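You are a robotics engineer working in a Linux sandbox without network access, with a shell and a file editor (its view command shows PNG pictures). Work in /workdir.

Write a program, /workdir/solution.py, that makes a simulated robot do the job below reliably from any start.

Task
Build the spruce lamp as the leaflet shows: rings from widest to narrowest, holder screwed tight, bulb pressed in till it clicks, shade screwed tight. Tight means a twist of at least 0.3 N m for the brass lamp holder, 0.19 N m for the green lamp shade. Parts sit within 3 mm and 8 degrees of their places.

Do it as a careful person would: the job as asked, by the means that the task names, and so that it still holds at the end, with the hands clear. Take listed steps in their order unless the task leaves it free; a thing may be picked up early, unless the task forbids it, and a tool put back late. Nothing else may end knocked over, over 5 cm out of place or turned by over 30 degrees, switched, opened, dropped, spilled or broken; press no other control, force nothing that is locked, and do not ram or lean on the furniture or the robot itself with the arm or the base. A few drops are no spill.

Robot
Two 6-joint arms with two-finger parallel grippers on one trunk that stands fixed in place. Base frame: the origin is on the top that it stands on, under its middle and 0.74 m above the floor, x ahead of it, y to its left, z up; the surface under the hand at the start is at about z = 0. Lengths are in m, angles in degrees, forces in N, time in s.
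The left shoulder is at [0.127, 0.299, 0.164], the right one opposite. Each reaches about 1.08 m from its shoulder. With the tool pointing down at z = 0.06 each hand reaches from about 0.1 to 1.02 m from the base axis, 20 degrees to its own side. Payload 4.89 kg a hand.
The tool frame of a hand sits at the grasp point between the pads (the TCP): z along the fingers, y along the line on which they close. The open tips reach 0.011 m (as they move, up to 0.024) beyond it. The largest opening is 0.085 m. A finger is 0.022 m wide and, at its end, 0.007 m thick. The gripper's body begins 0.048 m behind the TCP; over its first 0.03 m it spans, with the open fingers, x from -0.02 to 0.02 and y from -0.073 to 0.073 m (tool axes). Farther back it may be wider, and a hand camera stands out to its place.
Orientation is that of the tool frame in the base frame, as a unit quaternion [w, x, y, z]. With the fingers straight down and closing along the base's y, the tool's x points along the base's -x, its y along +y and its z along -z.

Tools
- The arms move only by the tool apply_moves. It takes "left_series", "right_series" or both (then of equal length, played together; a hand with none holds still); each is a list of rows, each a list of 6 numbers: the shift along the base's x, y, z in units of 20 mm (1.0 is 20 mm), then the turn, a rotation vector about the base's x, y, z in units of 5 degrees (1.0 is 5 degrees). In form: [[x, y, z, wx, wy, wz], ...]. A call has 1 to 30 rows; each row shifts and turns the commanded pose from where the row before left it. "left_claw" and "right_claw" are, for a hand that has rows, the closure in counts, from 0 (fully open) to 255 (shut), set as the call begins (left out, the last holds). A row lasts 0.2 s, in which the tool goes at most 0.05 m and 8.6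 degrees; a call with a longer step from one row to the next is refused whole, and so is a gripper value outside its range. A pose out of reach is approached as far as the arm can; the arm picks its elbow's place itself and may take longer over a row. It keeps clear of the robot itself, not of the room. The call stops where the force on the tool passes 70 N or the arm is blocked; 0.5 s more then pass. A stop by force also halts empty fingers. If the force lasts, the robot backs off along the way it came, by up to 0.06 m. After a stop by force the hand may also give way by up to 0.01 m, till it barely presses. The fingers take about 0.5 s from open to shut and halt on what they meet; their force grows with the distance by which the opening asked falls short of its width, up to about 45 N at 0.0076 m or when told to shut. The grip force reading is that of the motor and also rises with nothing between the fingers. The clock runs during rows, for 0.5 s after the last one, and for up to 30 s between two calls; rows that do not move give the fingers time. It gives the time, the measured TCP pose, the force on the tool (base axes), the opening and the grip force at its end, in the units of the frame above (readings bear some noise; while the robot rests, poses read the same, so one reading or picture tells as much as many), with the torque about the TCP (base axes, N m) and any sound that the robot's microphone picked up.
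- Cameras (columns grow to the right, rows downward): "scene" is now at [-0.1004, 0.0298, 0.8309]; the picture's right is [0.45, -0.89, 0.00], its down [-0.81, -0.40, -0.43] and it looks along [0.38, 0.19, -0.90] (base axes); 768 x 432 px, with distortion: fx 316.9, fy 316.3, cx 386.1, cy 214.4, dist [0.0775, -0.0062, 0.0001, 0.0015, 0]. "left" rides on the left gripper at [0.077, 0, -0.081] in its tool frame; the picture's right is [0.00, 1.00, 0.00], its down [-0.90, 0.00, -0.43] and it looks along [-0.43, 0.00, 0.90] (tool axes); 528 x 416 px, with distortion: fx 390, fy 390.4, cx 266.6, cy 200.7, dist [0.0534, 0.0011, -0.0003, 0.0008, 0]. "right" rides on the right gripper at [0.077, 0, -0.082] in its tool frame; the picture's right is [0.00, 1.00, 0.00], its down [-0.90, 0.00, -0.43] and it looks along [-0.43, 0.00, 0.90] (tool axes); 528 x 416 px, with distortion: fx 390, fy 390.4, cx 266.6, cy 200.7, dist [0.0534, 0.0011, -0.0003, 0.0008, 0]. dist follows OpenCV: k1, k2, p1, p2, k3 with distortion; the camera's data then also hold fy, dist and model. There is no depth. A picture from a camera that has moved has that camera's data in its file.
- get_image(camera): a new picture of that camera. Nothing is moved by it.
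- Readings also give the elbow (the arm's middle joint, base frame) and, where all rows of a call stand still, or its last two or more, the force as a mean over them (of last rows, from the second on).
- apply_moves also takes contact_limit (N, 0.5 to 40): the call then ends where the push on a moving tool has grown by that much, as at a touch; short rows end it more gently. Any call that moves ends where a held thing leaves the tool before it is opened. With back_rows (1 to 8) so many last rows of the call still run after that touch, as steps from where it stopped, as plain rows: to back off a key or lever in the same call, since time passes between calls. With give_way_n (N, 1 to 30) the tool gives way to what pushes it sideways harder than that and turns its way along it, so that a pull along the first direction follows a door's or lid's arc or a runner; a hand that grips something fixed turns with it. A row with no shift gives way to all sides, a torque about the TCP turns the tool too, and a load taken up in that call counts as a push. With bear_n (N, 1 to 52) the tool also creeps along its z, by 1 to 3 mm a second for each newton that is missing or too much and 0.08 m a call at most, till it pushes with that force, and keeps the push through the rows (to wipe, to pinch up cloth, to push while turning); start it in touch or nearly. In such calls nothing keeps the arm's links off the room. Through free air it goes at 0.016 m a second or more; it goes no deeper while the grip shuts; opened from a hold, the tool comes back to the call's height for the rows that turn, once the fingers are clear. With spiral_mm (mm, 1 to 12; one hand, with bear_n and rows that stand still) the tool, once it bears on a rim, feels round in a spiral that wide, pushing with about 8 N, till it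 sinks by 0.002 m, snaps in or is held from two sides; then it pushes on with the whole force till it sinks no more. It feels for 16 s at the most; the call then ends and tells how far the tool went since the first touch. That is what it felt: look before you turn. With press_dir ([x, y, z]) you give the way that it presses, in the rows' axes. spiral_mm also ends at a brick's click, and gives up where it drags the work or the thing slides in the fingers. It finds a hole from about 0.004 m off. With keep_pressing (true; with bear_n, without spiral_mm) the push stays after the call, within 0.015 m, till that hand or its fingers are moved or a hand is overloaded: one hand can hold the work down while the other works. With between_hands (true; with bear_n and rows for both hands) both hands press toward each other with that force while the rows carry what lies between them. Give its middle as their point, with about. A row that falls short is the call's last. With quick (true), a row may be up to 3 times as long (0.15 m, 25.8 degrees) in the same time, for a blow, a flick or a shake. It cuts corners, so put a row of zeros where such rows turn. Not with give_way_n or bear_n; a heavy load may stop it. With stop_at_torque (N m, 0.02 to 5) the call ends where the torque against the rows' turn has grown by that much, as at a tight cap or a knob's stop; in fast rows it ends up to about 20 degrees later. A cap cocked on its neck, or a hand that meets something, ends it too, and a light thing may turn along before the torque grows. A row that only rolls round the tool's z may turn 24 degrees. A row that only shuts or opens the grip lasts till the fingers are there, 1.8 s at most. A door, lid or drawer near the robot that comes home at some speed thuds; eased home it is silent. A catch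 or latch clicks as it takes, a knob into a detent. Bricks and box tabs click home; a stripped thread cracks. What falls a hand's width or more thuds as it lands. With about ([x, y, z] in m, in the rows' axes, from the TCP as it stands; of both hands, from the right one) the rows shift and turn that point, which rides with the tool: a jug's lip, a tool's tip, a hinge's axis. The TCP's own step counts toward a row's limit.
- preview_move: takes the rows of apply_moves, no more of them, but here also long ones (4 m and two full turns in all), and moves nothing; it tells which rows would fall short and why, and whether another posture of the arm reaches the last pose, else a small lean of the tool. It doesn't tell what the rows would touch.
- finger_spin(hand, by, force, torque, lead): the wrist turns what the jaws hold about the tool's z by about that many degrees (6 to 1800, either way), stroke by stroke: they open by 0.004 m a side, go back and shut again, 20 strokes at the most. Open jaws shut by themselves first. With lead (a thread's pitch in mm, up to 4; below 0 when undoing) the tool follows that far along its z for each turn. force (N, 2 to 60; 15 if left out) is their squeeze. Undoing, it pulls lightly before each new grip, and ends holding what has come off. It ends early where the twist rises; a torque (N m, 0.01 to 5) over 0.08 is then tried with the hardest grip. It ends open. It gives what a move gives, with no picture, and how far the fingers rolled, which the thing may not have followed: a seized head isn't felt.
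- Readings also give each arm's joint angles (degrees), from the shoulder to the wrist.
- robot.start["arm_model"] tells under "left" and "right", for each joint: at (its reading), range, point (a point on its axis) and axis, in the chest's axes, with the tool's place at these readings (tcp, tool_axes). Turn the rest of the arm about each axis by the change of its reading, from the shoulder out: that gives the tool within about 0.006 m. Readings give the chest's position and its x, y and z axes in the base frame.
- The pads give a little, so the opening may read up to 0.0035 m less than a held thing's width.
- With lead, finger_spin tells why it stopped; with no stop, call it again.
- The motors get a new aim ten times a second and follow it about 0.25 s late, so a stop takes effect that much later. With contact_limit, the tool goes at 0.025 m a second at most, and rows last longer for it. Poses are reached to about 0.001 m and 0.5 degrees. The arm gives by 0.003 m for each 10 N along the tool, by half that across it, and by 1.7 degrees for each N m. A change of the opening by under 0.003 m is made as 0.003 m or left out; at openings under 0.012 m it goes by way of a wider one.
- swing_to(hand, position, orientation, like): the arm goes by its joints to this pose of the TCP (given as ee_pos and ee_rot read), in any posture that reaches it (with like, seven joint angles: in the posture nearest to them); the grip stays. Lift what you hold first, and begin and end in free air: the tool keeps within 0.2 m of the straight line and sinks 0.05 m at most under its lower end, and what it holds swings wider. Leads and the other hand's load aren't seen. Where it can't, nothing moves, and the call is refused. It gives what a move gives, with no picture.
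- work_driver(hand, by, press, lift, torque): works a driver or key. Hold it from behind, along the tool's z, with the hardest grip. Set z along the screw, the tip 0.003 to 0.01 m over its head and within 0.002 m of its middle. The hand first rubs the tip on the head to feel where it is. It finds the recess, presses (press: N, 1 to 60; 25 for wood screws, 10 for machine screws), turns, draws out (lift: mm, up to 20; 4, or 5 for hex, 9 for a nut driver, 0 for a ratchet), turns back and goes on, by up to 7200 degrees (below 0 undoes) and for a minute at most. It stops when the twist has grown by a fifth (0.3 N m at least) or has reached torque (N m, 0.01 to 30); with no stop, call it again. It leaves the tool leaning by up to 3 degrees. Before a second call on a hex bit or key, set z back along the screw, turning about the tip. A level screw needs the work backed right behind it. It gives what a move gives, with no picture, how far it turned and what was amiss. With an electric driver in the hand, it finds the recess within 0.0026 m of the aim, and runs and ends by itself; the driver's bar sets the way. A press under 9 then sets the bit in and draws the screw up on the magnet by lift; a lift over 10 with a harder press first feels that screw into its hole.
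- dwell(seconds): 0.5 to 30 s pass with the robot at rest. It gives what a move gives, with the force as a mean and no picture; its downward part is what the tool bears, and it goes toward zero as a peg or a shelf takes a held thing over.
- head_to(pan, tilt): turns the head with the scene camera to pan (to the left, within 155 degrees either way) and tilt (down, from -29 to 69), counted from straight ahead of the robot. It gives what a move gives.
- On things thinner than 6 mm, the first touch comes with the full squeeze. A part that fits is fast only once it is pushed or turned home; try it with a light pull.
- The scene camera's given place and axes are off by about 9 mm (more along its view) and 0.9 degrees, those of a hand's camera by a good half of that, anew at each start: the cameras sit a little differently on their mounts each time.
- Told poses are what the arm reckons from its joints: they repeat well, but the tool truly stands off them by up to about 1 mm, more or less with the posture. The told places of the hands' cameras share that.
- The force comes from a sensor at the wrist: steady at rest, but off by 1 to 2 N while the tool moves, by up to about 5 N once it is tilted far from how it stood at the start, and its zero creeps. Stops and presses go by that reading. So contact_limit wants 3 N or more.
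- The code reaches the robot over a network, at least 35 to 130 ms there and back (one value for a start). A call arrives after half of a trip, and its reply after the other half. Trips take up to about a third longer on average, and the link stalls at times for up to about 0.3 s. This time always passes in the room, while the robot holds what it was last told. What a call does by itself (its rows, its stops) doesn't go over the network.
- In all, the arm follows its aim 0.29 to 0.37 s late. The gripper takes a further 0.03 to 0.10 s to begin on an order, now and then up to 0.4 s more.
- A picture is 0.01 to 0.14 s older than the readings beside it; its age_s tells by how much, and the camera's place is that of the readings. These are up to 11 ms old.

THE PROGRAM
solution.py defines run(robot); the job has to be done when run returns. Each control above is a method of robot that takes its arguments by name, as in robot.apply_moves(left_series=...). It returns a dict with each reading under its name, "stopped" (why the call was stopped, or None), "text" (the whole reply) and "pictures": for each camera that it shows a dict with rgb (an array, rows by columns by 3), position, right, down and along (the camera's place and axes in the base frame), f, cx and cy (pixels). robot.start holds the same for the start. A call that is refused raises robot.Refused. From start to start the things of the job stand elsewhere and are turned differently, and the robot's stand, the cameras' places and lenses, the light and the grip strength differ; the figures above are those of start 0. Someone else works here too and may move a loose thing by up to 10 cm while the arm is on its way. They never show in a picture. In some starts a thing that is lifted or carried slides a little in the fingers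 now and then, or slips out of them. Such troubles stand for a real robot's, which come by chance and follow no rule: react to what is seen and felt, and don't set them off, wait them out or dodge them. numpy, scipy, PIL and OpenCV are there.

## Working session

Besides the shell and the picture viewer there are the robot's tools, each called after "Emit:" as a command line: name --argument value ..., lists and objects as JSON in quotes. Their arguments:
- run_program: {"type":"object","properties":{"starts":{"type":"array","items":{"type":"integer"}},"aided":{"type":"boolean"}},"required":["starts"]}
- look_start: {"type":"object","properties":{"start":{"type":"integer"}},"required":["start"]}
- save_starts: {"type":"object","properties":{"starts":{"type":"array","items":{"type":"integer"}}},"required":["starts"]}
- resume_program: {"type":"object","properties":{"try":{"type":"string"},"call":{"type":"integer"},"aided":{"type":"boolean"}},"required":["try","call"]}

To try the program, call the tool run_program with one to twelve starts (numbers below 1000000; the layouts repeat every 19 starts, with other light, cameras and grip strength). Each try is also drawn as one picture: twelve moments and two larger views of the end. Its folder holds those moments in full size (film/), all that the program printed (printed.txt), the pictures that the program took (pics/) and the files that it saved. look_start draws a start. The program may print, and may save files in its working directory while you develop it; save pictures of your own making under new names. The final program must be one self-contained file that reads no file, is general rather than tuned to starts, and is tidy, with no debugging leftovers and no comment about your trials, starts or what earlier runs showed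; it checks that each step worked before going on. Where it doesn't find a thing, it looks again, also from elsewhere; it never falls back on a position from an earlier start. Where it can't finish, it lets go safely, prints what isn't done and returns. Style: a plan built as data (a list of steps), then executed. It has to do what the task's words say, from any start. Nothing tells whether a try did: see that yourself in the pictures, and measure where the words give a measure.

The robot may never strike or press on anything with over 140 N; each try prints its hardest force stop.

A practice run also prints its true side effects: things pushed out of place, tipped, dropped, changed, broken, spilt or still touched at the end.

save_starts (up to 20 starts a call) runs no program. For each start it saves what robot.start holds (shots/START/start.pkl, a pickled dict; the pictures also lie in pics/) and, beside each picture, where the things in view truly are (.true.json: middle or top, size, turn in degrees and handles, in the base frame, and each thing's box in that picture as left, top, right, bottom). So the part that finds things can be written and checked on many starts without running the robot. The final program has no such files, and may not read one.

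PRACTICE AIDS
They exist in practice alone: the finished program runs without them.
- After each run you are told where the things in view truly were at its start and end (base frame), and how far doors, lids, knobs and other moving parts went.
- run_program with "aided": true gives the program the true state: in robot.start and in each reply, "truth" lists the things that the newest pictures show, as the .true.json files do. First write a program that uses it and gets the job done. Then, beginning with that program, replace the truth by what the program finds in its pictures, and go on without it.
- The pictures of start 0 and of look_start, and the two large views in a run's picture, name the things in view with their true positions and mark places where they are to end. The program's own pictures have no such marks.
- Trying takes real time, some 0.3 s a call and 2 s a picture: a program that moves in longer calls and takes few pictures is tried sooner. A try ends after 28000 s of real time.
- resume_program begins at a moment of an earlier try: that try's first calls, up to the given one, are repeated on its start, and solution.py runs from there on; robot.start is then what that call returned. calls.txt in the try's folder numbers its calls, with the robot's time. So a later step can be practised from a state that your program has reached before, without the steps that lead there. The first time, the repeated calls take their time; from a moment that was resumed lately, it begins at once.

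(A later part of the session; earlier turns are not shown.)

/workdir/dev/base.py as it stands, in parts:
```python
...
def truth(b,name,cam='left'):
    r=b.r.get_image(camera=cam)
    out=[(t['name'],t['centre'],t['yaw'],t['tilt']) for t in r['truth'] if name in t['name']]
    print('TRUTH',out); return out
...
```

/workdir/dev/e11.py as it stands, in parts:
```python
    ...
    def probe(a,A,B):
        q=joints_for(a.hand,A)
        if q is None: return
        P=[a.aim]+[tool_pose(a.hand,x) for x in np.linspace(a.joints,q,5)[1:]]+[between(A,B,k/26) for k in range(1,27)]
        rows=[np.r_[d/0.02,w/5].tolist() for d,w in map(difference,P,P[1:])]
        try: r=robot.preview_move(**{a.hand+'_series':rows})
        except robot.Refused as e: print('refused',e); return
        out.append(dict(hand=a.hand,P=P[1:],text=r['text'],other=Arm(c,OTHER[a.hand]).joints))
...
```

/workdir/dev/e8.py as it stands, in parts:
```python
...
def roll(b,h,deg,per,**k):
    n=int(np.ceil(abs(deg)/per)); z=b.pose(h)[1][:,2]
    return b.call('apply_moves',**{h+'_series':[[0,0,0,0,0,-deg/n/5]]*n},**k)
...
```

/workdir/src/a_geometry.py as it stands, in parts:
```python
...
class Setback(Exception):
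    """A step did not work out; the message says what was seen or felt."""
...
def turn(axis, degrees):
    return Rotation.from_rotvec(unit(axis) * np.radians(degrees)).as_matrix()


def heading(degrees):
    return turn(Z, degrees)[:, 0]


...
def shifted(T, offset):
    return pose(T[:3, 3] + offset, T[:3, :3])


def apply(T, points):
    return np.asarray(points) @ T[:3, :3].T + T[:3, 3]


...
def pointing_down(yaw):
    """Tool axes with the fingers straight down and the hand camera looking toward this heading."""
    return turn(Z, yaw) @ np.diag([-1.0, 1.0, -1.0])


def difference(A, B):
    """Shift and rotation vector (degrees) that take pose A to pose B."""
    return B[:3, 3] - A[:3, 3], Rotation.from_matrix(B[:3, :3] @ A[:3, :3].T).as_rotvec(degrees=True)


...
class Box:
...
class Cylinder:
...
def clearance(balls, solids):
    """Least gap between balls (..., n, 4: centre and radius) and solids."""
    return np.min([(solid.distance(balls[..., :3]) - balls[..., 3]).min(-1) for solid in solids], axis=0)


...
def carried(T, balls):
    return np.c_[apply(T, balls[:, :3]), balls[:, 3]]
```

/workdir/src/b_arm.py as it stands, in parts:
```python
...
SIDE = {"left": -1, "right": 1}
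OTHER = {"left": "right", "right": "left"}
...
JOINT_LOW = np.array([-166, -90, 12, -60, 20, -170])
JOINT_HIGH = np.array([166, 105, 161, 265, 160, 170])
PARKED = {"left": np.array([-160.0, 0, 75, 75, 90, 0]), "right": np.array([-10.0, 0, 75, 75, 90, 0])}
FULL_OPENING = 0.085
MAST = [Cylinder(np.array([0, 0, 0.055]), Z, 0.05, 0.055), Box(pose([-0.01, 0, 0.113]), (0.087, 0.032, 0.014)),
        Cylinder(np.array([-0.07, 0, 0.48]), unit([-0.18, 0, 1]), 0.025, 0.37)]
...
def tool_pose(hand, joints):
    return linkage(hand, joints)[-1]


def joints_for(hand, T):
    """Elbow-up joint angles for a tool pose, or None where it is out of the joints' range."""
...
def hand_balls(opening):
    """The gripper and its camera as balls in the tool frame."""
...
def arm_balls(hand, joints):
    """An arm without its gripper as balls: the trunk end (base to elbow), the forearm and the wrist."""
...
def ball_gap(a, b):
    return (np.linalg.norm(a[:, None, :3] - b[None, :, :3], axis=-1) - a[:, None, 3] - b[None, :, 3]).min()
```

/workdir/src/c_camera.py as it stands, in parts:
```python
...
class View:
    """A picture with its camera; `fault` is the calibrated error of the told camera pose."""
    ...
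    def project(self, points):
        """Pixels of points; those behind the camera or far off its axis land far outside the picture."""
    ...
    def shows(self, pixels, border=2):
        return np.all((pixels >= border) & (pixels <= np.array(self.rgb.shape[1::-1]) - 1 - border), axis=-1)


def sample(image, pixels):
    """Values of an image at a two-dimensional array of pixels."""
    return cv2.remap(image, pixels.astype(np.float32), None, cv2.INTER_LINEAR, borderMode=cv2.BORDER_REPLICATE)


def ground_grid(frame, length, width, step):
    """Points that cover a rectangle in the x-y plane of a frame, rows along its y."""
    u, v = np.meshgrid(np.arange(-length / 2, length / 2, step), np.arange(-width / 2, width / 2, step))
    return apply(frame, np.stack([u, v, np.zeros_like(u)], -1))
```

```bash
cd /workdir; cat runs/012*/log.txt | cut -c1-150 | head -30; python - <<'E'
import pickle,glob
o=pickle.load(open(glob.glob('runs/012*/probe.pkl')[0],'rb'))
print(len(o))
for x in o[:5]: print(x['text'])
E
```

```text
right 3 [ 0.653 -0.282  0.35 ] err [0.1 0.2 0.2] [0. 0. 0.] [ 0.4 14.  73.7 87.7 90.   0.4]
left 2 [0.408 0.547 0.35 ] err [0.2 0.  0.2] [0. 0. 0.] [-41.2 -20.1 105.8  85.8  90.  -41.2]
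right 6 [ 0.555 -0.371  0.448] err [-0.  -0.8 -0.4] [ 0.21 -0.25  0.13] [-10.2  -0.2  75.3  75.2  89.7  -0.4]
left 11 [0.36 0.2  0.25] err [-0.1 -0.1  0. ] [-0.08  0.14 -0.13] [ 15.1 -18.9 119.8 100.8  89.9 -15. ]
left 11 [0.556 0.458 0.448] err [-0.2  0.5  0.1] [-0.23 -0.04 -0.19] [-20.2   0.   75.   74.9  89.8  -0.4]
left 32 [-0.344  0.71   0.448] err [ 0.7  0.2 -0.2] [-0.07  0.25 -0.04] [-159.9   -0.2   75.2   75.2   90.1    0. ]
right 17 [0.3  0.15 0.35] err [-0.7  0.2  0.1] [-0.04 -0.16 -0.1 ] [54.8 15.3 72.  87.4 90.2 -5.1]
right 3 [ 0.654 -0.282  0.35 ] err [ 0.   0.2 -0.5] [0. 0. 0.] [ 0.4 14.  73.8 87.8 90.   0.4]
left 2 [0.51  0.589 0.35 ] err [0.1 0.1 0.1] [0. 0. 0.] [-36.8  -4.1  93.5  89.5  90.  -36.8]
right 6 [ 0.555 -0.371  0.448] err [-0.4  0.3 -0.4] [-0.34  0.03 -0.1 ] [-9.8  0.  75.1 75.1 90.3  0.3]
left 13 [0.36 0.2  0.25] err [ 0.2 -0.3  0.1] [-0.03 -0.11  0.34] [ 15.1 -19.  119.8 100.9  89.9 -14.6]
left 11 [0.556 0.458 0.448] err [ 0.5  0.1 -0.2] [ 0.23  0.04 -0.08] [-19.9   0.   75.   75.1  90.2   0. ]
left 32 [-0.344  0.71   0.448] err [-0.2 -0.2 -0.1] [-0.11  0.02  0.08] [-1.60e+02  0.00e+00  7.50e+01  7.50e+01  9.01e+01  1.00e-01]
right 17 [0.3  0.15 0.35] err [-0.3 -0.1  0.1] [-0.06  0.1  -0.16] [54.6 15.3 72.  87.2 89.9 -5.3]
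221
left hand would fall short: row 28, 29, 30 (row 28: the arm can't take that pose from this posture; short by 0.012 m and 0.0 degrees; no clear posture reaches the last pose from here; it does with the tool turned by [2.0, 15.0, 0.0] degrees about the base axes)
every row is in reach
left hand would fall short: row 20, 21, 22, 23, 24, 25, 26, 27, 28, 29, 30 (row 20: the arm would meet the robot's body; short by 0.006 m and 0.0 degrees; no clear posture reaches the last pose from here)
left hand would fall short: row 20, 21, 22, 23, 24, 25, 26, 27, 28, 29, 30 (row 20: the arm would meet the robot's body; short by 0.007 m and 0.0 degrees; no clear posture reaches the last pose from here)
left hand would fall short: row 26, 27, 28, 29, 30 (row 26: the arm would meet the robot's body; short by 0.014 m and 0.0 degrees; no clear posture reaches the last pose from here)
```

```bash
cd /workdir; cat > /tmp/t.py <<'E'
exec(''.join(open('/workdir/src/'+f).read() for f in ['a_geometry.py','b_arm.py','c_camera.py']))
import pickle,glob,re
O=[x for f in glob.glob('runs/012*/probe.pkl') for x in pickle.load(open(f,'rb'))]
JOINT_LOW-=np.array([4,5,10,6,15,5]); JOINT_HIGH+=np.array([4,7,3,8,15,5])
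def gaps(h,T,other):
    q=joints_for(h,T)
    if q is None: return None
    tr,fo,wr=arm_balls(h,q); hb=carried(T,hand_balls(0.085)); ot=np.vstack(arm_balls(OTHER[h],other))
    return dict(hand_trunk=ball_gap(hb,tr),wrist_trunk=ball_gap(wr,tr),hand_fore=ball_gap(hb,fo),hand_other=ball_gap(hb,ot),arm_other=ball_gap(np.vstack([tr,fo,wr]),ot),hand_mast=clearance(hb,MAST),arm_mast=clearance(np.vstack([tr,fo,wr]),MAST))
from collections import defaultdict
fail=defaultdict(list); ok=defaultdict(list)
for x in O:
    m=re.search(r'\(row (\d+): ([^;]*);',x['text']); k=int(m[1])-1 if m else 30
    if k<5: continue
    if m:
        g=gaps(x['hand'],x['P'][k],x['other'])
        if g is None: fail['ik '+m[2]].append(0); continue
        n=min(g,key=g.get); fail[(x['hand'],n,m[2][:30])].append(round(g[n]*1000))
        if g[n]>0.03: print(x['hand'],np.round(joints_for(x['hand'],x['P'][k])),np.round(x['P'][k][:3,3],2),{a:round(b*1000) for a,b in g.items()})
    g=gaps(x['hand'],x['P'][k-1],x['other'])
    if g: n=min(g,key=g.get); ok[(x['hand'],n)].append(round(g[n]*1000))
for k,v in fail.items(): print('fail',k,len(v),np.percentile(v,[0,25,50,75,90,100]))
for k,v in ok.items(): print('ok',k,len(v),np.percentile(v,[0,25,50,75,90,100]))
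E
python /tmp/t.py
```

```text
left [ 39. -49. 159. 155.  83.  71.] [0.18 0.11 0.21] {'hand_trunk': 134, 'wrist_trunk': 30, 'hand_fore': 108, 'hand_other': 295, 'arm_other': 396, 'hand_mast': 107, 'arm_mast': 182}
left [-34. -40. 159. 119.  90.  69.] [0.27 0.4  0.06] {'hand_trunk': 48, 'wrist_trunk': 34, 'hand_fore': 101, 'hand_other': 541, 'arm_other': 354, 'hand_mast': 341, 'arm_mast': 66}
left [-34. -42. 159. 130. 105. -39.] [0.28 0.48 0.1 ] {'hand_trunk': 51, 'wrist_trunk': 36, 'hand_fore': 81, 'hand_other': 621, 'arm_other': 351, 'hand_mast': 408, 'arm_mast': 60}
left [   1.  -39.  160.  120.   90. -154.] [0.23 0.28 0.05] {'hand_trunk': 69, 'wrist_trunk': 31, 'hand_fore': 101, 'hand_other': 446, 'arm_other': 407, 'hand_mast': 246, 'arm_mast': 165}
left [-20. -46. 159. 125. 106. 120.] [0.28 0.42 0.1 ] {'hand_trunk': 68, 'wrist_trunk': 36, 'hand_fore': 85, 'hand_other': 562, 'arm_other': 416, 'hand_mast': 348, 'arm_mast': 130}
left [ 25. -53. 147.  94.  90. -66.] [0.14 0.23 0.15] {'hand_trunk': 31, 'wrist_trunk': 113, 'hand_fore': 101, 'hand_other': 406, 'arm_other': 426, 'hand_mast': 193, 'arm_mast': 173}
left [  21.  -39.  160.  120.   90. -160.] [0.17 0.23 0.05] {'hand_trunk': 69, 'wrist_trunk': 31, 'hand_fore': 101, 'hand_other': 375, 'arm_other': 410, 'hand_mast': 154, 'arm_mast': 169}
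left [   6.  -27.  159.  133.   90. -109.] [0.24 0.27 0.04] {'hand_trunk': 82, 'wrist_trunk': 32, 'hand_fore': 101, 'hand_other': 451, 'arm_other': 409, 'hand_mast': 244, 'arm_mast': 163}
left [-32. -25. 159. 134.  70.  66.] [0.35 0.34 0.05] {'hand_trunk': 86, 'wrist_trunk': 33, 'hand_fore': 120, 'hand_other': 531, 'arm_other': 375, 'hand_mast': 350, 'arm_mast': 129}
left [-40. -67. 142.  93. 100. -53.] [0.24 0.45 0.24] {'hand_trunk': 63, 'wrist_trunk': 140, 'hand_fore': 89, 'hand_other': 587, 'arm_other': 306, 'hand_mast': 384, 'arm_mast': 35}
fail ik the arm can't take that pose from this posture 9 [0. 0. 0. 0. 0. 0.]
fail ik the arm would meet the robot's body 11 [0. 0. 0. 0. 0. 0.]
fail ('left', 'hand_trunk', "the arm would meet the robot's") 94 [-6.   10.25 17.   23.   26.   31.  ]
fail ('left', 'wrist_trunk', "the arm would meet the robot's") 22 [14.  25.5 29.  31.  33.9 36. ]
fail ('left', 'arm_mast', "the arm would meet the robot's") 19 [-32.  -17.   -1.    3.   18.2  35. ]
fail ik joint 6 at its end (1 is at the shoulder) 21 [0. 0. 0. 0. 0. 0.]
fail ('left', 'hand_mast', "the arm would meet the robot's") 68 [-34.  -20.  -16.  -11.   -5.7   1. ]
fail ('right', 'hand_other', 'the arm would meet the other a') 86 [-5.  6. 11. 15. 19. 28.]
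fail ik the arm would meet the other arm 3 [0. 0. 0. 0. 0. 0.]
fail ('right', 'hand_other', "the arm would meet the robot's") 16 [10.   18.75 19.   22.25 27.5  30.  ]
fail ('right', 'arm_mast', 'the arm would meet the other a') 6 [10.   12.   12.   12.75 16.5  20.  ]
fail ('right', 'arm_mast', "the arm would meet the robot's") 22 [-34.  -32.  -24.5 -20.  -15.3 -12. ]
ok ('left', 'hand_trunk') 112 [ 8.   22.   28.   36.25 40.   52.  ]
ok ('left', 'wrist_trunk') 24 [26.   33.75 36.   39.25 40.7  42.  ]
ok ('left', 'arm_mast') 19 [-11.   -3.   11.   21.   26.2  52. ]
ok ('left', 'hand_mast') 76 [-34.   -17.   -11.    -5.75  -2.5    4.  ]
ok ('right', 'hand_other') 99 [ 0. 13. 18. 24. 27. 37.]
ok ('right', 'arm_mast') 51 [-25.  -14.   10.   22.5  37.   62. ]
```

```bash
cd /workdir; sed -i 's/^JOINT_HIGH = .*/JOINT_HIGH = np.array([166, 105, 158, 265, 160, 170])/' src/b_arm.py
cat > src/f_motion.py <<'E'
# ----------------------------------------------------------------------------- moving an arm

ROW_SHIFT, ROW_TURN, ROWS_PER_CALL = 0.02, 5.0, 30
STILL = [0.0] * 6
NO_LOAD = np.zeros((0, 4))


def row(shift=(0, 0, 0), spin=(0, 0, 0)):
    return [float(v) for v in np.r_[np.divide(shift, ROW_SHIFT), np.divide(spin, ROW_TURN)]]


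class Arm:
    """One arm with its gripper and camera. It keeps track of the commanded pose, which rows add to."""

    def __init__(self, cell, hand):
        self.cell, self.hand = cell, hand
        self.aim = self.pose
        self.fault = None
        self.load = NO_LOAD

    def reading(self, name):
        return np.array(self.cell.readings[f"{self.hand}_{name}"], float)

    @property
    def pose(self):
        return pose(self.reading("ee_pos"), Rotation.from_quat(np.roll(self.reading("ee_rot"), -1)).as_matrix())

    @property
    def joints(self):
        return np.delete(self.reading("joint angles"), 2)

    @property
    def opening(self):
        return float(self.reading("gripper_width"))

    def look(self):
        picture = self.cell.robot.get_image(camera=self.hand)["pictures"][self.hand]
        return View(picture, self.hand, self.pose, self.opening, self.fault)

    def send(self, rows, **options):
        """Plays rows in one call and returns why it stopped, if it did."""
        reply = self.cell.robot.apply_moves(**{f"{self.hand}_series": rows}, **options)
        self.cell.readings = reply
        if reply["stopped"] or "bear_n" in options or "out of reach" in reply["text"]:
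            self.aim = self.pose
        return reply["stopped"]

    def follow(self, poses, step=0.045, **options):
        """Goes through poses along straight lines; returns why it stopped on the way, if it did."""
        rows, start = [], self.aim
        for T in poses:
            shift, spin = difference(start, T)
            count = int(max(np.linalg.norm(shift) / step, np.linalg.norm(spin) / 8.3)) + 1
            rows += [row(shift / count, spin / count)] * count
            start = T
        rows.append(STILL)
        self.aim = start
        for first in range(0, len(rows), ROWS_PER_CALL):
            stop = self.send(rows[first:first + ROWS_PER_CALL], **options)
            if stop or self.aim is not start:
                return stop or (None if self.near(start) else "the pose is out of reach")
        return None

    def near(self, T):
        shift, spin = difference(self.pose, T)
        return np.linalg.norm(shift) < 0.003 and np.linalg.norm(spin) < 2

    def go(self, *poses, **options):
        stop = self.follow(poses, **options)
        if stop:
            raise Setback(f"the {self.hand} hand stopped on its way: {stop}")

    def set_opening(self, opening):
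        counts = int(np.clip(round(255 * (1 - opening / FULL_OPENING)), 0, 255))
        self.send([STILL], **{f"{self.hand}_claw": counts})

    def fits(self, joints, balls, solids, margin, other_joints=None):
        """Whether the arm, with these balls on its tool, keeps off the solids and the robot itself."""
        if joints is None:
            return False
        trunk, forearm, wrist = arm_balls(self.hand, joints)
        tool = carried(tool_pose(self.hand, joints), balls)
        if other_joints is None:
            other_joints = self.cell.arms[OTHER[self.hand]].joints
        other = np.vstack(arm_balls(OTHER[self.hand], other_joints))
        whole = np.vstack([trunk, forearm, wrist, tool])
        return (clearance(tool, solids) > margin and clearance(np.vstack([forearm, wrist]), solids) > 0.015
                and clearance(whole, MAST) > 0.004 and ball_gap(tool, trunk) > 0.024
                and ball_gap(wrist, trunk) > 0.036 and ball_gap(whole, other) > 0.018)

    def reaches(self, poses):
        """Asks the robot whether it could go through these poses from where it stands."""
        picks = np.unique(np.linspace(0, len(poses) - 1, ROWS_PER_CALL).round().astype(int))
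        stops = [self.aim] + [poses[k] for k in picks]
        rows = [row(*difference(A, B)) for A, B in zip(stops, stops[1:])]
        try:
            return "fall short" not in self.cell.robot.preview_move(**{f"{self.hand}_series": rows})["text"]
        except self.cell.robot.Refused:
            return False

    def joint_line(self, start, end):
        """Joint angles between two postures, about one row apart."""
        coarse = [tool_pose(self.hand, q) for q in np.linspace(start, end, 9)]
        pace = max(max(np.linalg.norm(shift) / 0.042, np.linalg.norm(spin) / 7.8)
                   for shift, spin in map(difference, coarse, coarse[1:]))
        return list(np.linspace(start, end, int(8 * pace) + 2)[1:])

    def route(self, T):
        """Poses of a free way to T: direct if that is clear, else by way of raised poses. None if there is none."""
        start, end = self.joints, joints_for(self.hand, T)
        if end is None:
            return None
        balls = np.vstack([hand_balls(self.opening), self.load])
        solids = self.cell.solids()
        room = [clearance(carried(place, balls), solids) for place in (self.aim, T)]
        margin = min(0.02, min(room) - 0.002)
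        upright = (start + end) / 2
        upright[1:5] = -5, 85, 80, 90
        ways = [[]]
        for height in (0.14, 0.22, 0.28, 0.34, 0.4):
            ways.append([joints_for(self.hand, shifted(place, (height - place[2, 3]) * Z))
                         for place in (self.aim, T) if place[2, 3] < height - 0.005])
        ways += [way[:1] + [upright] + way[1:] for way in ways]
        for way in ways:
            if any(q is None for q in way):
                continue
            stops = [start] + way + [end]
            line = [q for a, b in zip(stops, stops[1:]) for q in self.joint_line(a, b)]
            halves = (np.array(line) + np.array([start] + line[:-1])) / 2
            if all(self.fits(q, balls, solids, margin) for q in [*line[:-1], *halves[1:]]):
                poses = [tool_pose(self.hand, q) for q in line[:-1]] + [T]
                if self.reaches(poses):
                    return poses
        return None

    def travel(self, T):
        poses = self.route(T)
        if poses is None:
            raise Setback(f"the {self.hand} hand has no free way to {np.round(T[:3, 3], 2)}")
        self.go(*poses)

    def park(self):
        if np.abs(self.joints - PARKED[self.hand]).max() > 3:
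            self.travel(tool_pose(self.hand, PARKED[self.hand]))


E
cat > dev/collect2.py <<'E'
import pickle,sys,time
BOARD_TOP=0.012
def rough_board(view):
    step=0.004
    grid=ground_grid(pose([0.35,0,BOARD_TOP]),1.1,1.6,step); px=view.project(grid)
    r,g,b=np.moveaxis(sample(cv2.GaussianBlur(view.rgb,(0,0),1),px).astype(float)+5,-1,0)
    green=(g>1.06*r)&(g>0.95*b)&view.shows(px)
    green=ndimage.binary_opening(green,iterations=2)
    labels,count=ndimage.label(ndimage.binary_dilation(green,iterations=1))
    best=np.argmax(np.bincount(labels[green]))
    points=grid[green&(labels==best)][:,:2].astype(np.float32)
    (x,y),(a,b),ang=cv2.minAreaRect(points)
    if a<b: a,b,ang=b,a,ang+90
    return pose([x,y,BOARD_TOP],turn(Z,(ang+45)%180-45)),(ang+45)%180-45
class Cell:
    def __init__(s,robot):
        s.robot=robot; s.readings=robot.start; s.log=[]; s.truth={}
        s.arms={h:Arm(s,h) for h in SIDE}
    def look(s,arm,tag):
        r=s.robot.get_image(camera=arm.hand)
        s.log.append(dict(tag=tag,hand=arm.hand,pic=r['pictures'][arm.hand],tool=arm.pose,opening=arm.opening,truth=r.get('truth')))
        for t in r['truth']: s.truth[(t['name'],t['size'][0])]=t
    def solids(s):
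        out=[Box(pose([0,0,-1]),(3,3,1))]
        for (n,_),t in s.truth.items():
            c=np.array(t['centre'])
            if 'leaflet' in n:
                F=pose(c,turn(Z,t['yaw']+180)@turn(X,36)); out.append(Box(F@pose([0,-0.1,0]),(0.21,0.1,0.165)))
            elif 'foot' in n: out+=[Box(pose([*c[:2],0.017],turn(Z,t['yaw'])),(0.054,0.054,0.017)),Cylinder(c,Z,0.006,0.066)]
            elif 'board' in n: out.append(Box(pose([*c[:2],0.006],turn(Z,t['yaw'])),(0.3,0.13,0.006)))
            elif max(t['size'])<0.07: out.append(Cylinder(c,Z,np.linalg.norm(t['size'][1:])/2,t['foot_top_z'][1]-c[2]))
        return out
def run(robot):
    sys.stdout=open('log.txt','w')
    c=Cell(robot); L,R=c.arms['left'],c.arms['right']
    B,yaw=rough_board(View(robot.start['pictures']['scene']))
    for a in (R,L): a.go(shifted(a.aim,max(0.35-a.aim[2,3],0)*Z))
    R.park()
    for u,v,dy,z in [(0.27,-0.02,-180,0.32),(0.06,-0.03,-180,0.32),(-0.13,-0.03,-180,0.32),(-0.12,-0.04,-90,0.32),(-0.28,-0.02,0,0.32),(-0.09,-0.03,0,0.32),(0.1,-0.02,0,0.32),(0.1,-0.02,-90,0.32)]:
        p=apply(B,[u,v,0]); p[2]=z
        try: L.travel(pose(p,pointing_down(yaw+dy))); c.look(L,'survey')
        except Setback as e: print(e)
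    rng=np.random.default_rng(1)
    for (n,sz),t in sorted(c.truth.items(),key=lambda kv:-kv[1]['centre'][1]):
        if max(t['size'])>0.07 and 'foot' not in n: continue
        got=0
        for k in range(30):
            cen=np.array(t['centre'])+(0.05*Z if 'foot' in n else 0)
            Rr=turn(heading(rng.uniform(0,360)),0 if k<8 else 30)@pointing_down(rng.uniform(-180,180))
            T=pose(cen-Rr[:,2]*(0.085+0.05*got),Rr)
            q=joints_for('left',T)
            if not L.fits(q,hand_balls(0.085),c.solids(),0.012) or (got and abs(q[5]-L.joints[5])>120): continue
            try: L.travel(T); c.look(L,f'{n} {sz}'); got+=1
            except Setback as e: print(e)
            if got==2: break
        print(n,sz,got,c.readings['clock'])
    pickle.dump(dict(log=c.log,start=dict(robot.start),truth=list(c.truth.values())),open('log.pkl','wb')); sys.stdout.flush()
E
cat src/a_geometry.py src/b_arm.py src/c_camera.py src/f_motion.py dev/collect2.py > solution.py
```

```text
(no output)
```

Emit:
run_program --starts '[0,2,3,5,6,7,8,9,14,15,16,18]' --aided true

```text
start 0: the program crashed; ended at 86 s after 83 calls; force stops 0; side effects: none; picture: runs/013_start0/film.png
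truly, at the start (base frame, m): porcelain scale ring middle [0.453, 0.3, 0.02], turned 127.0 degrees; porcelain scale ring middle [0.095, 0.091, 0.02], turned -176.0 degrees; porcelain scale ring middle [0.118, 0.233, 0.02], turned -115.0 degrees; porcelain scale ring middle [0.43, 0.409, 0.02], turned 55.0 degrees; brass lamp holder middle [0.317, 0.115, 0.026], turned -179.0 degrees; yellow push-in bulb middle [0.276, 0.054, 0.021], turned -166.0 degrees; green lamp shade middle [0.237, 0.002, 0.042], turned 38.0 degrees; lamp leaflet middle [0.503, 0.063, 0.133], turned -133.0 degrees; lamp work board middle [0.298, 0.241, 0.01], turned -134.0 degrees; lamp foot middle [0.277, 0.262, 0.078], turned -134.0 degrees
truly, at the end (base frame, m): porcelain scale ring middle [0.453, 0.3, 0.02], turned 127.0 degrees; porcelain scale ring middle [0.095, 0.091, 0.02], turned -176.0 degrees; brass lamp holder middle [0.317, 0.115, 0.026], turned -179.0 degrees; yellow push-in bulb middle [0.276, 0.054, 0.021], turned -166.0 degrees; green lamp shade middle [0.237, 0.002, 0.042], turned 38.0 degrees; lamp foot middle [0.277, 0.262, 0.078], turned -134.0 degrees; lamp work board middle [0.298, 0.241, 0.01], turned -134.0 degrees; red t-shirt middle [-0.17, -0.169, 0.032], its own corners (two of the hem, then the upper outer ends) [[-0.231, -0.118, 0.001], [-0.173, -0.162, 0.001], [-0.203, -0.274, 0.001], [-0.156, -0.076, 0.001]], the middle of its top edge [-0.126, -0.244, 0.005], 21% lying open; lamp leaflet middle [0.503, 0.063, 0.133], turned -133.0 degrees
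Traceback (most recent call last):
  File "solution.py", line 468, in run
    try: L.travel(T); c.look(L,f'{n} {sz}'); got+=1
                      ~~~~~~^^^^^^^^^^^^^^^
  File "solution.py", line 437, in look
    for t in r['truth']: s.truth[(t['name'],t['size'][0])]=t
                                            ~^^^^^^^^
KeyError: 'size'

start 2: the program crashed; ended at 22 s after 19 calls; force stops 0; side effects: none; picture: runs/013_start2/film.png
truly, at the start (base frame, m): porcelain scale ring middle [0.341, 0.405, 0.02], turned -16.0 degrees; porcelain scale ring middle [0.049, 0.127, 0.02], turned -33.0 degrees; porcelain scale ring middle [0.543, 0.302, 0.015], turned -33.0 degrees; porcelain scale ring middle [0.437, 0.317, 0.02], turned 53.0 degrees; porcelain scale ring middle [0.072, 0.209, 0.02], turned -133.0 degrees; porcelain scale ring middle [0.444, 0.465, 0.02], turned 85.0 degrees; brass lamp holder middle [0.386, 0.152, 0.02], turned 179.0 degrees; yellow push-in bulb middle [0.122, 0.059, 0.021], turned 163.0 degrees; green lamp shade middle [0.287, 0.153, 0.042], turned -143.0 degrees; lamp leaflet middle [0.467, 0.034, 0.133], turned -137.0 degrees; lamp foot middle [0.248, 0.267, 0.078], turned -137.0 degrees; lamp work board middle [0.269, 0.246, 0.01], turned -137.0 degrees
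truly, at the end (base frame, m): porcelain scale ring middle [0.341, 0.405, 0.02], turned -16.0 degrees; porcelain scale ring middle [0.049, 0.127, 0.02], turned -33.0 degrees; porcelain scale ring middle [0.437, 0.317, 0.02], turned 53.0 degrees; porcelain scale ring middle [0.072, 0.209, 0.02], turned -133.0 degrees; brass lamp holder middle [0.386, 0.152, 0.02], turned 179.0 degrees; yellow push-in bulb middle [0.122, 0.059, 0.021], turned 163.0 degrees; green lamp shade middle [0.287, 0.153, 0.042], turned -143.0 degrees; lamp foot middle [0.248, 0.267, 0.078], turned -137.0 degrees; lamp work board middle [0.269, 0.246, 0.01], turned -137.0 degrees; red t-shirt middle [-0.219, -0.141, 0.032], its own corners (two of the hem, then the upper outer ends) [[-0.277, -0.087, 0.001], [-0.221, -0.133, 0.001], [-0.257, -0.244, 0.001], [-0.201, -0.049, 0.001]], the middle of its top edge [-0.178, -0.217, 0.005], 21% lying open
Traceback (most recent call last):
  File "solution.py", line 456, in run
    try: L.travel(pose(p,pointing_down(yaw+dy))); c.look(L,'survey')
                                                  ~~~~~~^^^^^^^^^^^^
  File "solution.py", line 437, in look
    for t in r['truth']: s.truth[(t['name'],t['size'][0])]=t
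                                            ~^^^^^^^^
KeyError: 'size'

start 3: the program crashed; ended at 23 s after 19 calls; force stops 0; side effects: none; picture: runs/013_start3/film.png
truly, at the start (base frame, m): porcelain scale ring middle [0.439, 0.3, 0.02], turned -160.0 degrees; porcelain scale ring middle [0.349, 0.407, 0.02], turned 25.0 degrees; porcelain scale ring middle [0.54, 0.309, 0.02], turned -37.0 degrees; porcelain scale ring middle [0.516, 0.426, 0.02], turned 25.0 degrees; brass lamp holder middle [0.444, 0.172, 0.021], turned -172.0 degrees; yellow push-in bulb middle [0.381, 0.237, 0.021], turned -162.0 degrees; green lamp shade middle [0.34, 0.121, 0.042], turned -125.0 degrees; lamp leaflet middle [0.452, -0.019, 0.133], turned -136.0 degrees; lamp work board middle [0.304, 0.238, 0.01], turned -135.0 degrees; lamp foot middle [0.283, 0.259, 0.078], turned -135.0 degrees
truly, at the end (base frame, m): porcelain scale ring middle [0.439, 0.3, 0.02], turned -160.0 degrees; porcelain scale ring middle [0.225, 0.367, 0.015], turned 47.0 degrees; porcelain scale ring middle [0.349, 0.407, 0.02], turned 25.0 degrees; porcelain scale ring middle [0.16, 0.277, 0.02], turned -7.0 degrees; brass lamp holder middle [0.444, 0.172, 0.021], turned -172.0 degrees; yellow push-in bulb middle [0.381, 0.237, 0.021], turned -162.0 degrees; green lamp shade middle [0.34, 0.121, 0.042], turned -125.0 degrees; lamp leaflet middle [0.452, -0.019, 0.133], turned -136.0 degrees; lamp foot middle [0.283, 0.259, 0.078], turned -135.0 degrees; lamp work board middle [0.304, 0.238, 0.01], turned -135.0 degrees; red t-shirt middle [-0.174, -0.161, 0.032], its own corners (two of the hem, then the upper outer ends) [[-0.233, -0.108, 0.001], [-0.176,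 -0.154, 0.001], [-0.21, -0.266, 0.001], [-0.158, -0.068, 0.001]], the middle of its top edge [-0.131, -0.237, 0.005], 21% lying open
Traceback (most recent call last):
  File "solution.py", line 456, in run
    try: L.travel(pose(p,pointing_down(yaw+dy))); c.look(L,'survey')
                                                  ~~~~~~^^^^^^^^^^^^
  File "solution.py", line 437, in look
    for t in r['truth']: s.truth[(t['name'],t['size'][0])]=t
                                            ~^^^^^^^^
KeyError: 'size'

start 5: the program crashed; ended at 91 s after 73 calls; force stops 0; side effects: none; picture: runs/013_start5/film.png
truly, at the start (base frame, m): porcelain scale ring middle [0.372, 0.379, 0.02], turned 138.0 degrees; porcelain scale ring middle [0.024, 0.145, 0.02], turned -99.0 degrees; porcelain scale ring middle [0.529, 0.459, 0.02], turned -158.0 degrees; porcelain scale ring middle [0.185, 0.376, 0.016], turned -68.0 degrees; porcelain scale ring middle [0.296, 0.494, 0.02], turned 146.0 degrees; porcelain scale ring middle [0.214, 0.426, 0.013], turned 45.0 degrees; brass lamp holder middle [0.43, 0.265, 0.026], turned -3.0 degrees; yellow push-in bulb middle [0.289, 0.1, 0.021], turned -135.0 degrees; green lamp shade middle [0.142, 0.059, 0.042], turned -47.0 degrees; lamp leaflet middle [0.573, 0.184, 0.133], turned -128.0 degrees; lamp work board middle [0.297, 0.29, 0.01], turned -129.0 degrees; lamp foot middle [0.274, 0.309, 0.078], turned -129.0 degrees
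truly, at the end (base frame, m): porcelain scale ring middle [0.372, 0.379, 0.02], turned 138.0 degrees; porcelain scale ring middle [0.024, 0.145, 0.02], turned -99.0 degrees; porcelain scale ring middle [0.529, 0.459, 0.02], turned -158.0 degrees; porcelain scale ring middle [0.185, 0.376, 0.016], turned -68.0 degrees; brass lamp holder middle [0.43, 0.265, 0.026], turned -3.0 degrees; yellow push-in bulb middle [0.289, 0.1, 0.021], turned -135.0 degrees; green lamp shade middle [0.142, 0.059, 0.042], turned -47.0 degrees; lamp foot middle [0.274, 0.309, 0.078], turned -129.0 degrees; lamp work board middle [0.297, 0.29, 0.01], turned -129.0 degrees; red t-shirt middle [-0.134, -0.159, 0.032], its own corners (two of the hem, then the upper outer ends) [[-0.198, -0.113, 0.001], [-0.137, -0.152, 0.001], [-0.157, -0.267, 0.001], [-0.128, -0.065, 0.001]], the middle of its top edge [-0.083, -0.23, 0.005], 21% lying open
Traceback (most recent call last):
  File "solution.py", line 468, in run
    try: L.travel(T); c.look(L,f'{n} {sz}'); got+=1
                      ~~~~~~^^^^^^^^^^^^^^^
  File "solution.py", line 437, in look
    for t in r['truth']: s.truth[(t['name'],t['size'][0])]=t
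                                            ~^^^^^^^^
KeyError: 'size'

start 6: the program crashed; ended at 85 s after 73 calls; force stops 0; side effects: none; picture: runs/013_start6/film.png
truly, at the start (base frame, m): porcelain scale ring middle [0.491, 0.28, 0.02], turned 73.0 degrees; porcelain scale ring middle [0.028, 0.102, 0.02], turned -161.0 degrees; porcelain scale ring middle [0.441, 0.479, 0.02], turned -129.0 degrees; porcelain scale ring middle [0.545, 0.346, 0.02], turned 30.0 degrees; porcelain scale ring middle [0.398, 0.32, 0.02], turned 32.0 degrees; porcelain scale ring middle [0.392, 0.408, 0.02], turned 84.0 degrees; brass lamp holder middle [0.373, 0.136, 0.023], turned -66.0 degrees; yellow push-in bulb middle [0.205, 0.093, 0.021], turned 74.0 degrees; green lamp shade middle [0.31, 0.092, 0.042], turned -123.0 degrees; lamp leaflet middle [0.475, 0.023, 0.133], turned -132.0 degrees; lamp work board middle [0.29, 0.25, 0.01], turned -133.0 degrees; lamp foot middle [0.268, 0.271, 0.078], turned -133.0 degrees
truly, at the end (base frame, m): porcelain scale ring middle [0.491, 0.28, 0.02], turned 73.0 degrees; porcelain scale ring middle [0.028, 0.102, 0.02], turned -161.0 degrees; porcelain scale ring middle [0.441, 0.479, 0.02], turned -129.0 degrees; porcelain scale ring middle [0.545, 0.346, 0.02], turned 30.0 degrees; porcelain scale ring middle [0.398, 0.32, 0.02], turned 32.0 degrees; porcelain scale ring middle [0.392, 0.408, 0.02], turned 84.0 degrees; brass lamp holder middle [0.373, 0.136, 0.023], turned -66.0 degrees; yellow push-in bulb middle [0.205, 0.093, 0.021], turned 74.0 degrees; green lamp shade middle [0.31, 0.092, 0.042], turned -123.0 degrees; lamp foot middle [0.268, 0.271, 0.078], turned -133.0 degrees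; lamp work board middle [0.29, 0.25, 0.01], turned -133.0 degrees; red t-shirt middle [-0.174, -0.166, 0.032], its own corners (two of the hem, then the upper outer ends) [[-0.234, -0.115, 0.001], [-0.176, -0.158, 0.001], [-0.205, -0.271, 0.001], [-0.161, -0.073, 0.001]], the middle of its top edge [-0.128, -0.24, 0.005], 21% lying open; lamp leaflet middle [0.475, 0.023, 0.133], turned -132.0 degrees
Traceback (most recent call last):
  File "solution.py", line 468, in run
    try: L.travel(T); c.look(L,f'{n} {sz}'); got+=1
                      ~~~~~~^^^^^^^^^^^^^^^
  File "solution.py", line 437, in look
    for t in r['truth']: s.truth[(t['name'],t['size'][0])]=t
                                            ~^^^^^^^^
KeyError: 'size'

start 7: the program crashed; ended at 86 s after 71 calls; force stops 0; side effects: none; picture: runs/013_start7/film.png
truly, at the start (base frame, m): porcelain scale ring middle [0.586, 0.386, 0.016], turned -13.0 degrees; porcelain scale ring middle [0.014, 0.159, 0.018], turned -95.0 degrees; porcelain scale ring middle [0.486, 0.48, 0.019], turned 60.0 degrees; porcelain scale ring middle [0.51, 0.279, 0.02], turned -159.0 degrees; porcelain scale ring middle [0.206, 0.131, 0.02], turned 89.0 degrees; porcelain scale ring middle [0.436, 0.376, 0.02], turned -30.0 degrees; brass lamp holder middle [0.373, 0.215, 0.026], turned -9.0 degrees; yellow push-in bulb middle [0.267, 0.037, 0.021], turned 104.0 degrees; green lamp shade middle [0.342, 0.04, 0.034], turned -32.0 degrees; lamp leaflet middle [0.494, 0.013, 0.133], turned -138.0 degrees; lamp work board middle [0.298, 0.236, 0.01], turned -137.0 degrees; lamp foot middle [0.277, 0.258, 0.078], turned -137.0 degrees
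truly, at the end (base frame, m): porcelain scale ring middle [0.586, 0.386, 0.016], turned -13.0 degrees; porcelain scale ring middle [0.014, 0.159, 0.018], turned -95.0 degrees; porcelain scale ring middle [0.486, 0.48, 0.019], turned 60.0 degrees; porcelain scale ring middle [0.51, 0.279, 0.02], turned -159.0 degrees; porcelain scale ring middle [0.206, 0.131, 0.02], turned 89.0 degrees; porcelain scale ring middle [0.436, 0.376, 0.02], turned -30.0 degrees; brass lamp holder middle [0.373, 0.215, 0.026], turned -9.0 degrees; yellow push-in bulb middle [0.267, 0.037, 0.021], turned 104.0 degrees; green lamp shade middle [0.342, 0.04, 0.034], turned -32.0 degrees; lamp foot middle [0.277, 0.258, 0.078], turned -137.0 degrees; lamp work board middle [0.298, 0.236, 0.01], turned -137.0 degrees; red t-shirt middle [-0.192, -0.149, 0.032], its own corners (two of the hem, then the upper outer ends) [[-0.249, -0.094, 0.001], [-0.194, -0.141, 0.001], [-0.23, -0.252, 0.001], [-0.173, -0.057, 0.001]], the middle of its top edge [-0.151, -0.226, 0.005], 21% lying open
Traceback (most recent call last):
  File "solution.py", line 468, in run
    try: L.travel(T); c.look(L,f'{n} {sz}'); got+=1
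                      ~~~~~~^^^^^^^^^^^^^^^
  File "solution.py", line 437, in look
    for t in r['truth']: s.truth[(t['name'],t['size'][0])]=t
                                            ~^^^^^^^^
KeyError: 'size'

start 8: the program crashed; ended at 94 s after 85 calls; force stops 0; side effects: none; picture: runs/013_start8/film.png
truly, at the start (base frame, m): porcelain scale ring middle [0.503, 0.497, 0.02], turned 116.0 degrees; porcelain scale ring middle [0.095, 0.093, 0.017], turned -125.0 degrees; porcelain scale ring middle [0.537, 0.279, 0.02], turned 157.0 degrees; porcelain scale ring middle [0.42, 0.339, 0.02], turned 117.0 degrees; porcelain scale ring middle [0.62, 0.325, 0.013], turned 37.0 degrees; brass lamp holder middle [0.438, 0.148, 0.014], turned -146.0 degrees; yellow push-in bulb middle [0.427, 0.26, 0.021], turned 71.0 degrees; green lamp shade middle [0.234, 0.118, 0.042], turned 141.0 degrees; lamp leaflet middle [0.533, 0.057, 0.133], turned -140.0 degrees
truly, at the end (base frame, m): porcelain scale ring middle [0.503, 0.497, 0.02], turned 116.0 degrees; porcelain scale ring middle [0.095, 0.093, 0.017], turned -125.0 degrees; porcelain scale ring middle [0.537, 0.279, 0.02], turned 157.0 degrees; porcelain scale ring middle [0.42, 0.339, 0.02], turned 117.0 degrees; porcelain scale ring middle [0.62, 0.325, 0.013], turned 37.0 degrees; brass lamp holder middle [0.438, 0.148, 0.014], turned -146.0 degrees; yellow push-in bulb middle [0.427, 0.26, 0.021], turned 71.0 degrees; lamp foot middle [0.325, 0.301, 0.078], turned -140.0 degrees; red t-shirt middle [-0.161, -0.086, 0.032], its own corners (two of the hem, then the upper outer ends) [[-0.216, -0.029, 0.001], [-0.163, -0.078, 0.001], [-0.204, -0.187, 0.001], [-0.138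, 0.006, 0.001]], the middle of its top edge [-0.124, -0.164, 0.005], 21% lying open; lamp work board middle [0.345, 0.278, 0.01], turned -140.0 degrees; lamp leaflet middle [0.533, 0.057, 0.133], turned -140.0 degrees
Traceback (most recent call last):
  File "solution.py", line 468, in run
    try: L.travel(T); c.look(L,f'{n} {sz}'); got+=1
                      ~~~~~~^^^^^^^^^^^^^^^
  File "solution.py", line 437, in look
    for t in r['truth']: s.truth[(t['name'],t['size'][0])]=t
                                            ~^^^^^^^^
KeyError: 'size'

start 9: the program crashed; ended at 89 s after 71 calls; force stops 0; side effects: none; picture: runs/013_start9/film.png
truly, at the start (base frame, m): porcelain scale ring middle [0.547, 0.443, 0.018], turned 159.0 degrees; porcelain scale ring middle [0.032, 0.142, 0.017], turned 108.0 degrees; porcelain scale ring middle [0.395, 0.406, 0.02], turned -166.0 degrees; porcelain scale ring middle [0.236, 0.371, 0.016], turned -145.0 degrees; porcelain scale ring middle [0.078, 0.066, 0.02], turned -161.0 degrees; porcelain scale ring middle [0.455, 0.461, 0.02], turned 102.0 degrees; brass lamp holder middle [0.435, 0.278, 0.026], turned -89.0 degrees; yellow push-in bulb middle [0.163, 0.004, 0.021], turned 158.0 degrees; green lamp shade middle [0.207, 0.091, 0.042], turned -42.0 degrees; lamp leaflet middle [0.574, 0.121, 0.133], turned -133.0 degrees; lamp work board middle [0.308, 0.244, 0.01], turned -132.0 degrees; lamp foot middle [0.286, 0.264, 0.078], turned -132.0 degrees
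truly, at the end (base frame, m): porcelain scale ring middle [0.547, 0.443, 0.018], turned 159.0 degrees; porcelain scale ring middle [0.032, 0.142, 0.017], turned 108.0 degrees; porcelain scale ring middle [0.395, 0.406, 0.02], turned -166.0 degrees; porcelain scale ring middle [0.236, 0.371, 0.016], turned -145.0 degrees; porcelain scale ring middle [0.078, 0.066, 0.02], turned -161.0 degrees; porcelain scale ring middle [0.455, 0.461, 0.02], turned 102.0 degrees; brass lamp holder middle [0.435, 0.278, 0.026], turned -89.0 degrees; yellow push-in bulb middle [0.163, 0.004, 0.021], turned 158.0 degrees; green lamp shade middle [0.207, 0.091, 0.042], turned -42.0 degrees; lamp foot middle [0.286, 0.264, 0.078], turned -132.0 degrees; lamp work board middle [0.308, 0.244, 0.01], turned -132.0 degrees; red t-shirt middle [-0.143, -0.185, 0.032], its own corners (two of the hem, then the upper outer ends) [[-0.206, -0.136, 0.001], [-0.146, -0.177, 0.001], [-0.172, -0.291, 0.001], [-0.133, -0.091, 0.001]], the middle of its top edge [-0.096, -0.257, 0.005], 21% lying open
Traceback (most recent call last):
  File "solution.py", line 468, in run
    try: L.travel(T); c.look(L,f'{n} {sz}'); got+=1
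                      ~~~~~~^^^^^^^^^^^^^^^
  File "solution.py", line 437, in look
    for t in r['truth']: s.truth[(t['name'],t['size'][0])]=t
                                            ~^^^^^^^^
KeyError: 'size'

start 14: the program ran to its end; ended at 112 s after 92 calls; force stops 0; side effects: none; picture: runs/013_start14/film.png
truly, at the start (base frame, m): porcelain scale ring middle [0.364, 0.44, 0.02], turned -105.0 degrees; porcelain scale ring middle [0.152, 0.235, 0.02], turned -34.0 degrees; porcelain scale ring middle [0.586, 0.483, 0.02], turned -132.0 degrees; porcelain scale ring middle [0.587, 0.324, 0.02], turned -136.0 degrees; porcelain scale ring middle [0.449, 0.397, 0.02], turned -86.0 degrees; porcelain scale ring middle [0.629, 0.408, 0.02], turned 55.0 degrees; brass lamp holder middle [0.534, 0.272, 0.026], turned 83.0 degrees; yellow push-in bulb middle [0.466, 0.176, 0.009], turned 149.0 degrees; green lamp shade middle [0.349, 0.152, 0.042], turned 11.0 degrees; lamp foot middle [0.348, 0.306, 0.078], turned -139.0 degrees; lamp leaflet middle [0.501, 0.004, 0.133], turned -140.0 degrees; lamp work board middle [0.368, 0.283, 0.01], turned -139.0 degrees
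truly, at the end (base frame, m): porcelain scale ring middle [0.364, 0.44, 0.02], turned -105.0 degrees; porcelain scale ring middle [0.152, 0.235, 0.02], turned -34.0 degrees; porcelain scale ring middle [0.586, 0.483, 0.02], turned -132.0 degrees; porcelain scale ring middle [0.449, 0.397, 0.02], turned -86.0 degrees; brass lamp holder middle [0.534, 0.272, 0.026], turned 83.0 degrees; yellow push-in bulb middle [0.466, 0.176, 0.009], turned 149.0 degrees; green lamp shade middle [0.349, 0.152, 0.042], turned 11.0 degrees; lamp foot middle [0.348, 0.306, 0.078], turned -139.0 degrees; lamp work board middle [0.368, 0.283, 0.01], turned -139.0 degrees; lamp leaflet middle [0.501, 0.004, 0.133], turned -140.0 degrees

start 15: the program crashed; ended at 24 s after 19 calls; force stops 0; side effects: none; picture: runs/013_start15/film.png
truly, at the start (base frame, m): porcelain scale ring middle [0.605, 0.241, 0.017], turned -151.0 degrees; porcelain scale ring middle [0.066, 0.109, 0.02], turned -51.0 degrees; porcelain scale ring middle [0.178, 0.234, 0.02], turned 54.0 degrees; porcelain scale ring middle [0.326, 0.381, 0.015], turned -148.0 degrees; porcelain scale ring middle [0.246, 0.284, 0.02], turned 11.0 degrees; porcelain scale ring middle [0.526, 0.175, 0.014], turned 63.0 degrees; brass lamp holder middle [0.407, 0.169, 0.026], turned 108.0 degrees; yellow push-in bulb middle [0.296, 0.062, 0.021], turned 76.0 degrees; green lamp shade middle [0.294, -0.057, 0.031], turned 91.0 degrees; lamp leaflet middle [0.502, -0.048, 0.133], turned -140.0 degrees; lamp work board middle [0.326, 0.194, 0.01], turned -141.0 degrees; lamp foot middle [0.307, 0.218, 0.078], turned -141.0 degrees
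truly, at the end (base frame, m): porcelain scale ring middle [0.605, 0.241, 0.017], turned -151.0 degrees; porcelain scale ring middle [0.066, 0.109, 0.02], turned -51.0 degrees; porcelain scale ring middle [0.178, 0.234, 0.02], turned 54.0 degrees; porcelain scale ring middle [0.326, 0.381, 0.015], turned -148.0 degrees; porcelain scale ring middle [0.246, 0.284, 0.02], turned 11.0 degrees; porcelain scale ring middle [0.526, 0.175, 0.014], turned 63.0 degrees; brass lamp holder middle [0.407, 0.169, 0.026], turned 108.0 degrees; yellow push-in bulb middle [0.296, 0.062, 0.021], turned 76.0 degrees; green lamp shade middle [0.294, -0.057, 0.031], turned 91.0 degrees; lamp foot middle [0.307, 0.218, 0.078], turned -141.0 degrees; lamp work board middle [0.326, 0.194, 0.01], turned -141.0 degrees; red t-shirt middle [-0.188, -0.157, 0.032], its own corners (two of the hem, then the upper outer ends) [[-0.242, -0.099, 0.001], [-0.19, -0.149, 0.001], [-0.234, -0.257, 0.001], [-0.164, -0.066, 0.001]], the middle of its top edge [-0.153, -0.236, 0.005], 21% lying open
Traceback (most recent call last):
  File "solution.py", line 456, in run
    try: L.travel(pose(p,pointing_down(yaw+dy))); c.look(L,'survey')
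                                                  ~~~~~~^^^^^^^^^^^^
  File "solution.py", line 437, in look
    for t in r['truth']: s.truth[(t['name'],t['size'][0])]=t
                                            ~^^^^^^^^
KeyError: 'size'

start 16: the program crashed; ended at 78 s after 84 calls; force stops 0; side effects: none; picture: runs/013_start16/film.png
truly, at the start (base frame, m): porcelain scale ring middle [0.547, 0.41, 0.019], turned 126.0 degrees; porcelain scale ring middle [0.018, 0.148, 0.015], turned -144.0 degrees; porcelain scale ring middle [0.518, 0.227, 0.02], turned 34.0 degrees; porcelain scale ring middle [0.16, 0.247, 0.02], turned 39.0 degrees; porcelain scale ring middle [0.08, 0.193, 0.016], turned -108.0 degrees; porcelain scale ring middle [0.441, 0.431, 0.02], turned -103.0 degrees; brass lamp holder middle [0.261, -0.034, 0.02], turned 113.0 degrees; yellow push-in bulb middle [0.282, 0.141, 0.021], turned 76.0 degrees; green lamp shade middle [0.386, 0.134, 0.042], turned -12.0 degrees; lamp leaflet middle [0.567, 0.051, 0.133], turned -141.0 degrees; lamp work board middle [0.313, 0.215, 0.01], turned -138.0 degrees; lamp foot middle [0.294, 0.237, 0.078], turned -138.0 degrees
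truly, at the end (base frame, m): porcelain scale ring middle [0.547, 0.41, 0.019], turned 126.0 degrees; porcelain scale ring middle [0.018, 0.148, 0.015], turned -144.0 degrees; porcelain scale ring middle [0.518, 0.227, 0.02], turned 34.0 degrees; porcelain scale ring middle [0.16, 0.247, 0.02], turned 39.0 degrees; porcelain scale ring middle [0.08, 0.193, 0.016], turned -108.0 degrees; porcelain scale ring middle [0.441, 0.431, 0.02], turned -103.0 degrees; brass lamp holder middle [0.261, -0.034, 0.02], turned 113.0 degrees; yellow push-in bulb middle [0.282, 0.141, 0.021], turned 76.0 degrees; green lamp shade middle [0.386, 0.134, 0.042], turned -12.0 degrees; lamp foot middle [0.294, 0.237, 0.078], turned -138.0 degrees; lamp work board middle [0.313, 0.215, 0.01], turned -138.0 degrees; red t-shirt middle [-0.185, -0.159, 0.032], its own corners (two of the hem, then the upper outer ends) [[-0.241, -0.103, 0.001], [-0.187, -0.151, 0.001], [-0.226, -0.261, 0.001], [-0.164, -0.067, 0.001]], the middle of its top edge [-0.146, -0.236, 0.005], 21% lying open
Traceback (most recent call last):
  File "solution.py", line 468, in run
    try: L.travel(T); c.look(L,f'{n} {sz}'); got+=1
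                      ~~~~~~^^^^^^^^^^^^^^^
  File "solution.py", line 437, in look
    for t in r['truth']: s.truth[(t['name'],t['size'][0])]=t
                                            ~^^^^^^^^
KeyError: 'size'

start 18: the program crashed; ended at 78 s after 73 calls; force stops 0; side effects: none; picture: runs/013_start18/film.png
truly, at the start (base frame, m): porcelain scale ring middle [0.542, 0.221, 0.017], turned -5.0 degrees; porcelain scale ring middle [0.054, 0.156, 0.018], turned -64.0 degrees; porcelain scale ring middle [0.626, 0.369, 0.02], turned -117.0 degrees; porcelain scale ring middle [0.38, 0.389, 0.02], turned 80.0 degrees; porcelain scale ring middle [0.396, 0.303, 0.02], turned 72.0 degrees; porcelain scale ring middle [0.508, 0.327, 0.02], turned 9.0 degrees; brass lamp holder middle [0.452, 0.161, 0.026], turned -112.0 degrees; yellow push-in bulb middle [0.333, 0.1, 0.021], turned 116.0 degrees; green lamp shade middle [0.364, 0.013, 0.034], turned 43.0 degrees; lamp leaflet middle [0.553, 0.014, 0.133], turned -139.0 degrees
truly, at the end (base frame, m): porcelain scale ring middle [0.542, 0.221, 0.017], turned -5.0 degrees; porcelain scale ring middle [0.054, 0.156, 0.018], turned -64.0 degrees; porcelain scale ring middle [0.626, 0.369, 0.02], turned -117.0 degrees; porcelain scale ring middle [0.38, 0.389, 0.02], turned 80.0 degrees; porcelain scale ring middle [0.396, 0.303, 0.02], turned 72.0 degrees; porcelain scale ring middle [0.508, 0.327, 0.02], turned 9.0 degrees; brass lamp holder middle [0.452, 0.161, 0.026], turned -112.0 degrees; yellow push-in bulb middle [0.333, 0.1, 0.021], turned 116.0 degrees; green lamp shade middle [0.364, 0.013, 0.034], turned 43.0 degrees; lamp foot middle [0.326, 0.257, 0.078],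 turned -138.0 degrees; lamp work board middle [0.346, 0.234, 0.01], turned -138.0 degrees; red t-shirt middle [-0.152, -0.14, 0.032], its own corners (two of the hem, then the upper outer ends) [[-0.208, -0.084, 0.001], [-0.154, -0.132, 0.001], [-0.193, -0.242, 0.001], [-0.131, -0.048, 0.001]], the middle of its top edge [-0.113, -0.217, 0.005], 21% lying open
Traceback (most recent call last):
  File "solution.py", line 468, in run
    try: L.travel(T); c.look(L,f'{n} {sz}'); got+=1
                      ~~~~~~^^^^^^^^^^^^^^^
  File "solution.py", line 437, in look
    for t in r['truth']: s.truth[(t['name'],t['size'][0])]=t
                                            ~^^^^^^^^
KeyError: 'size'
```

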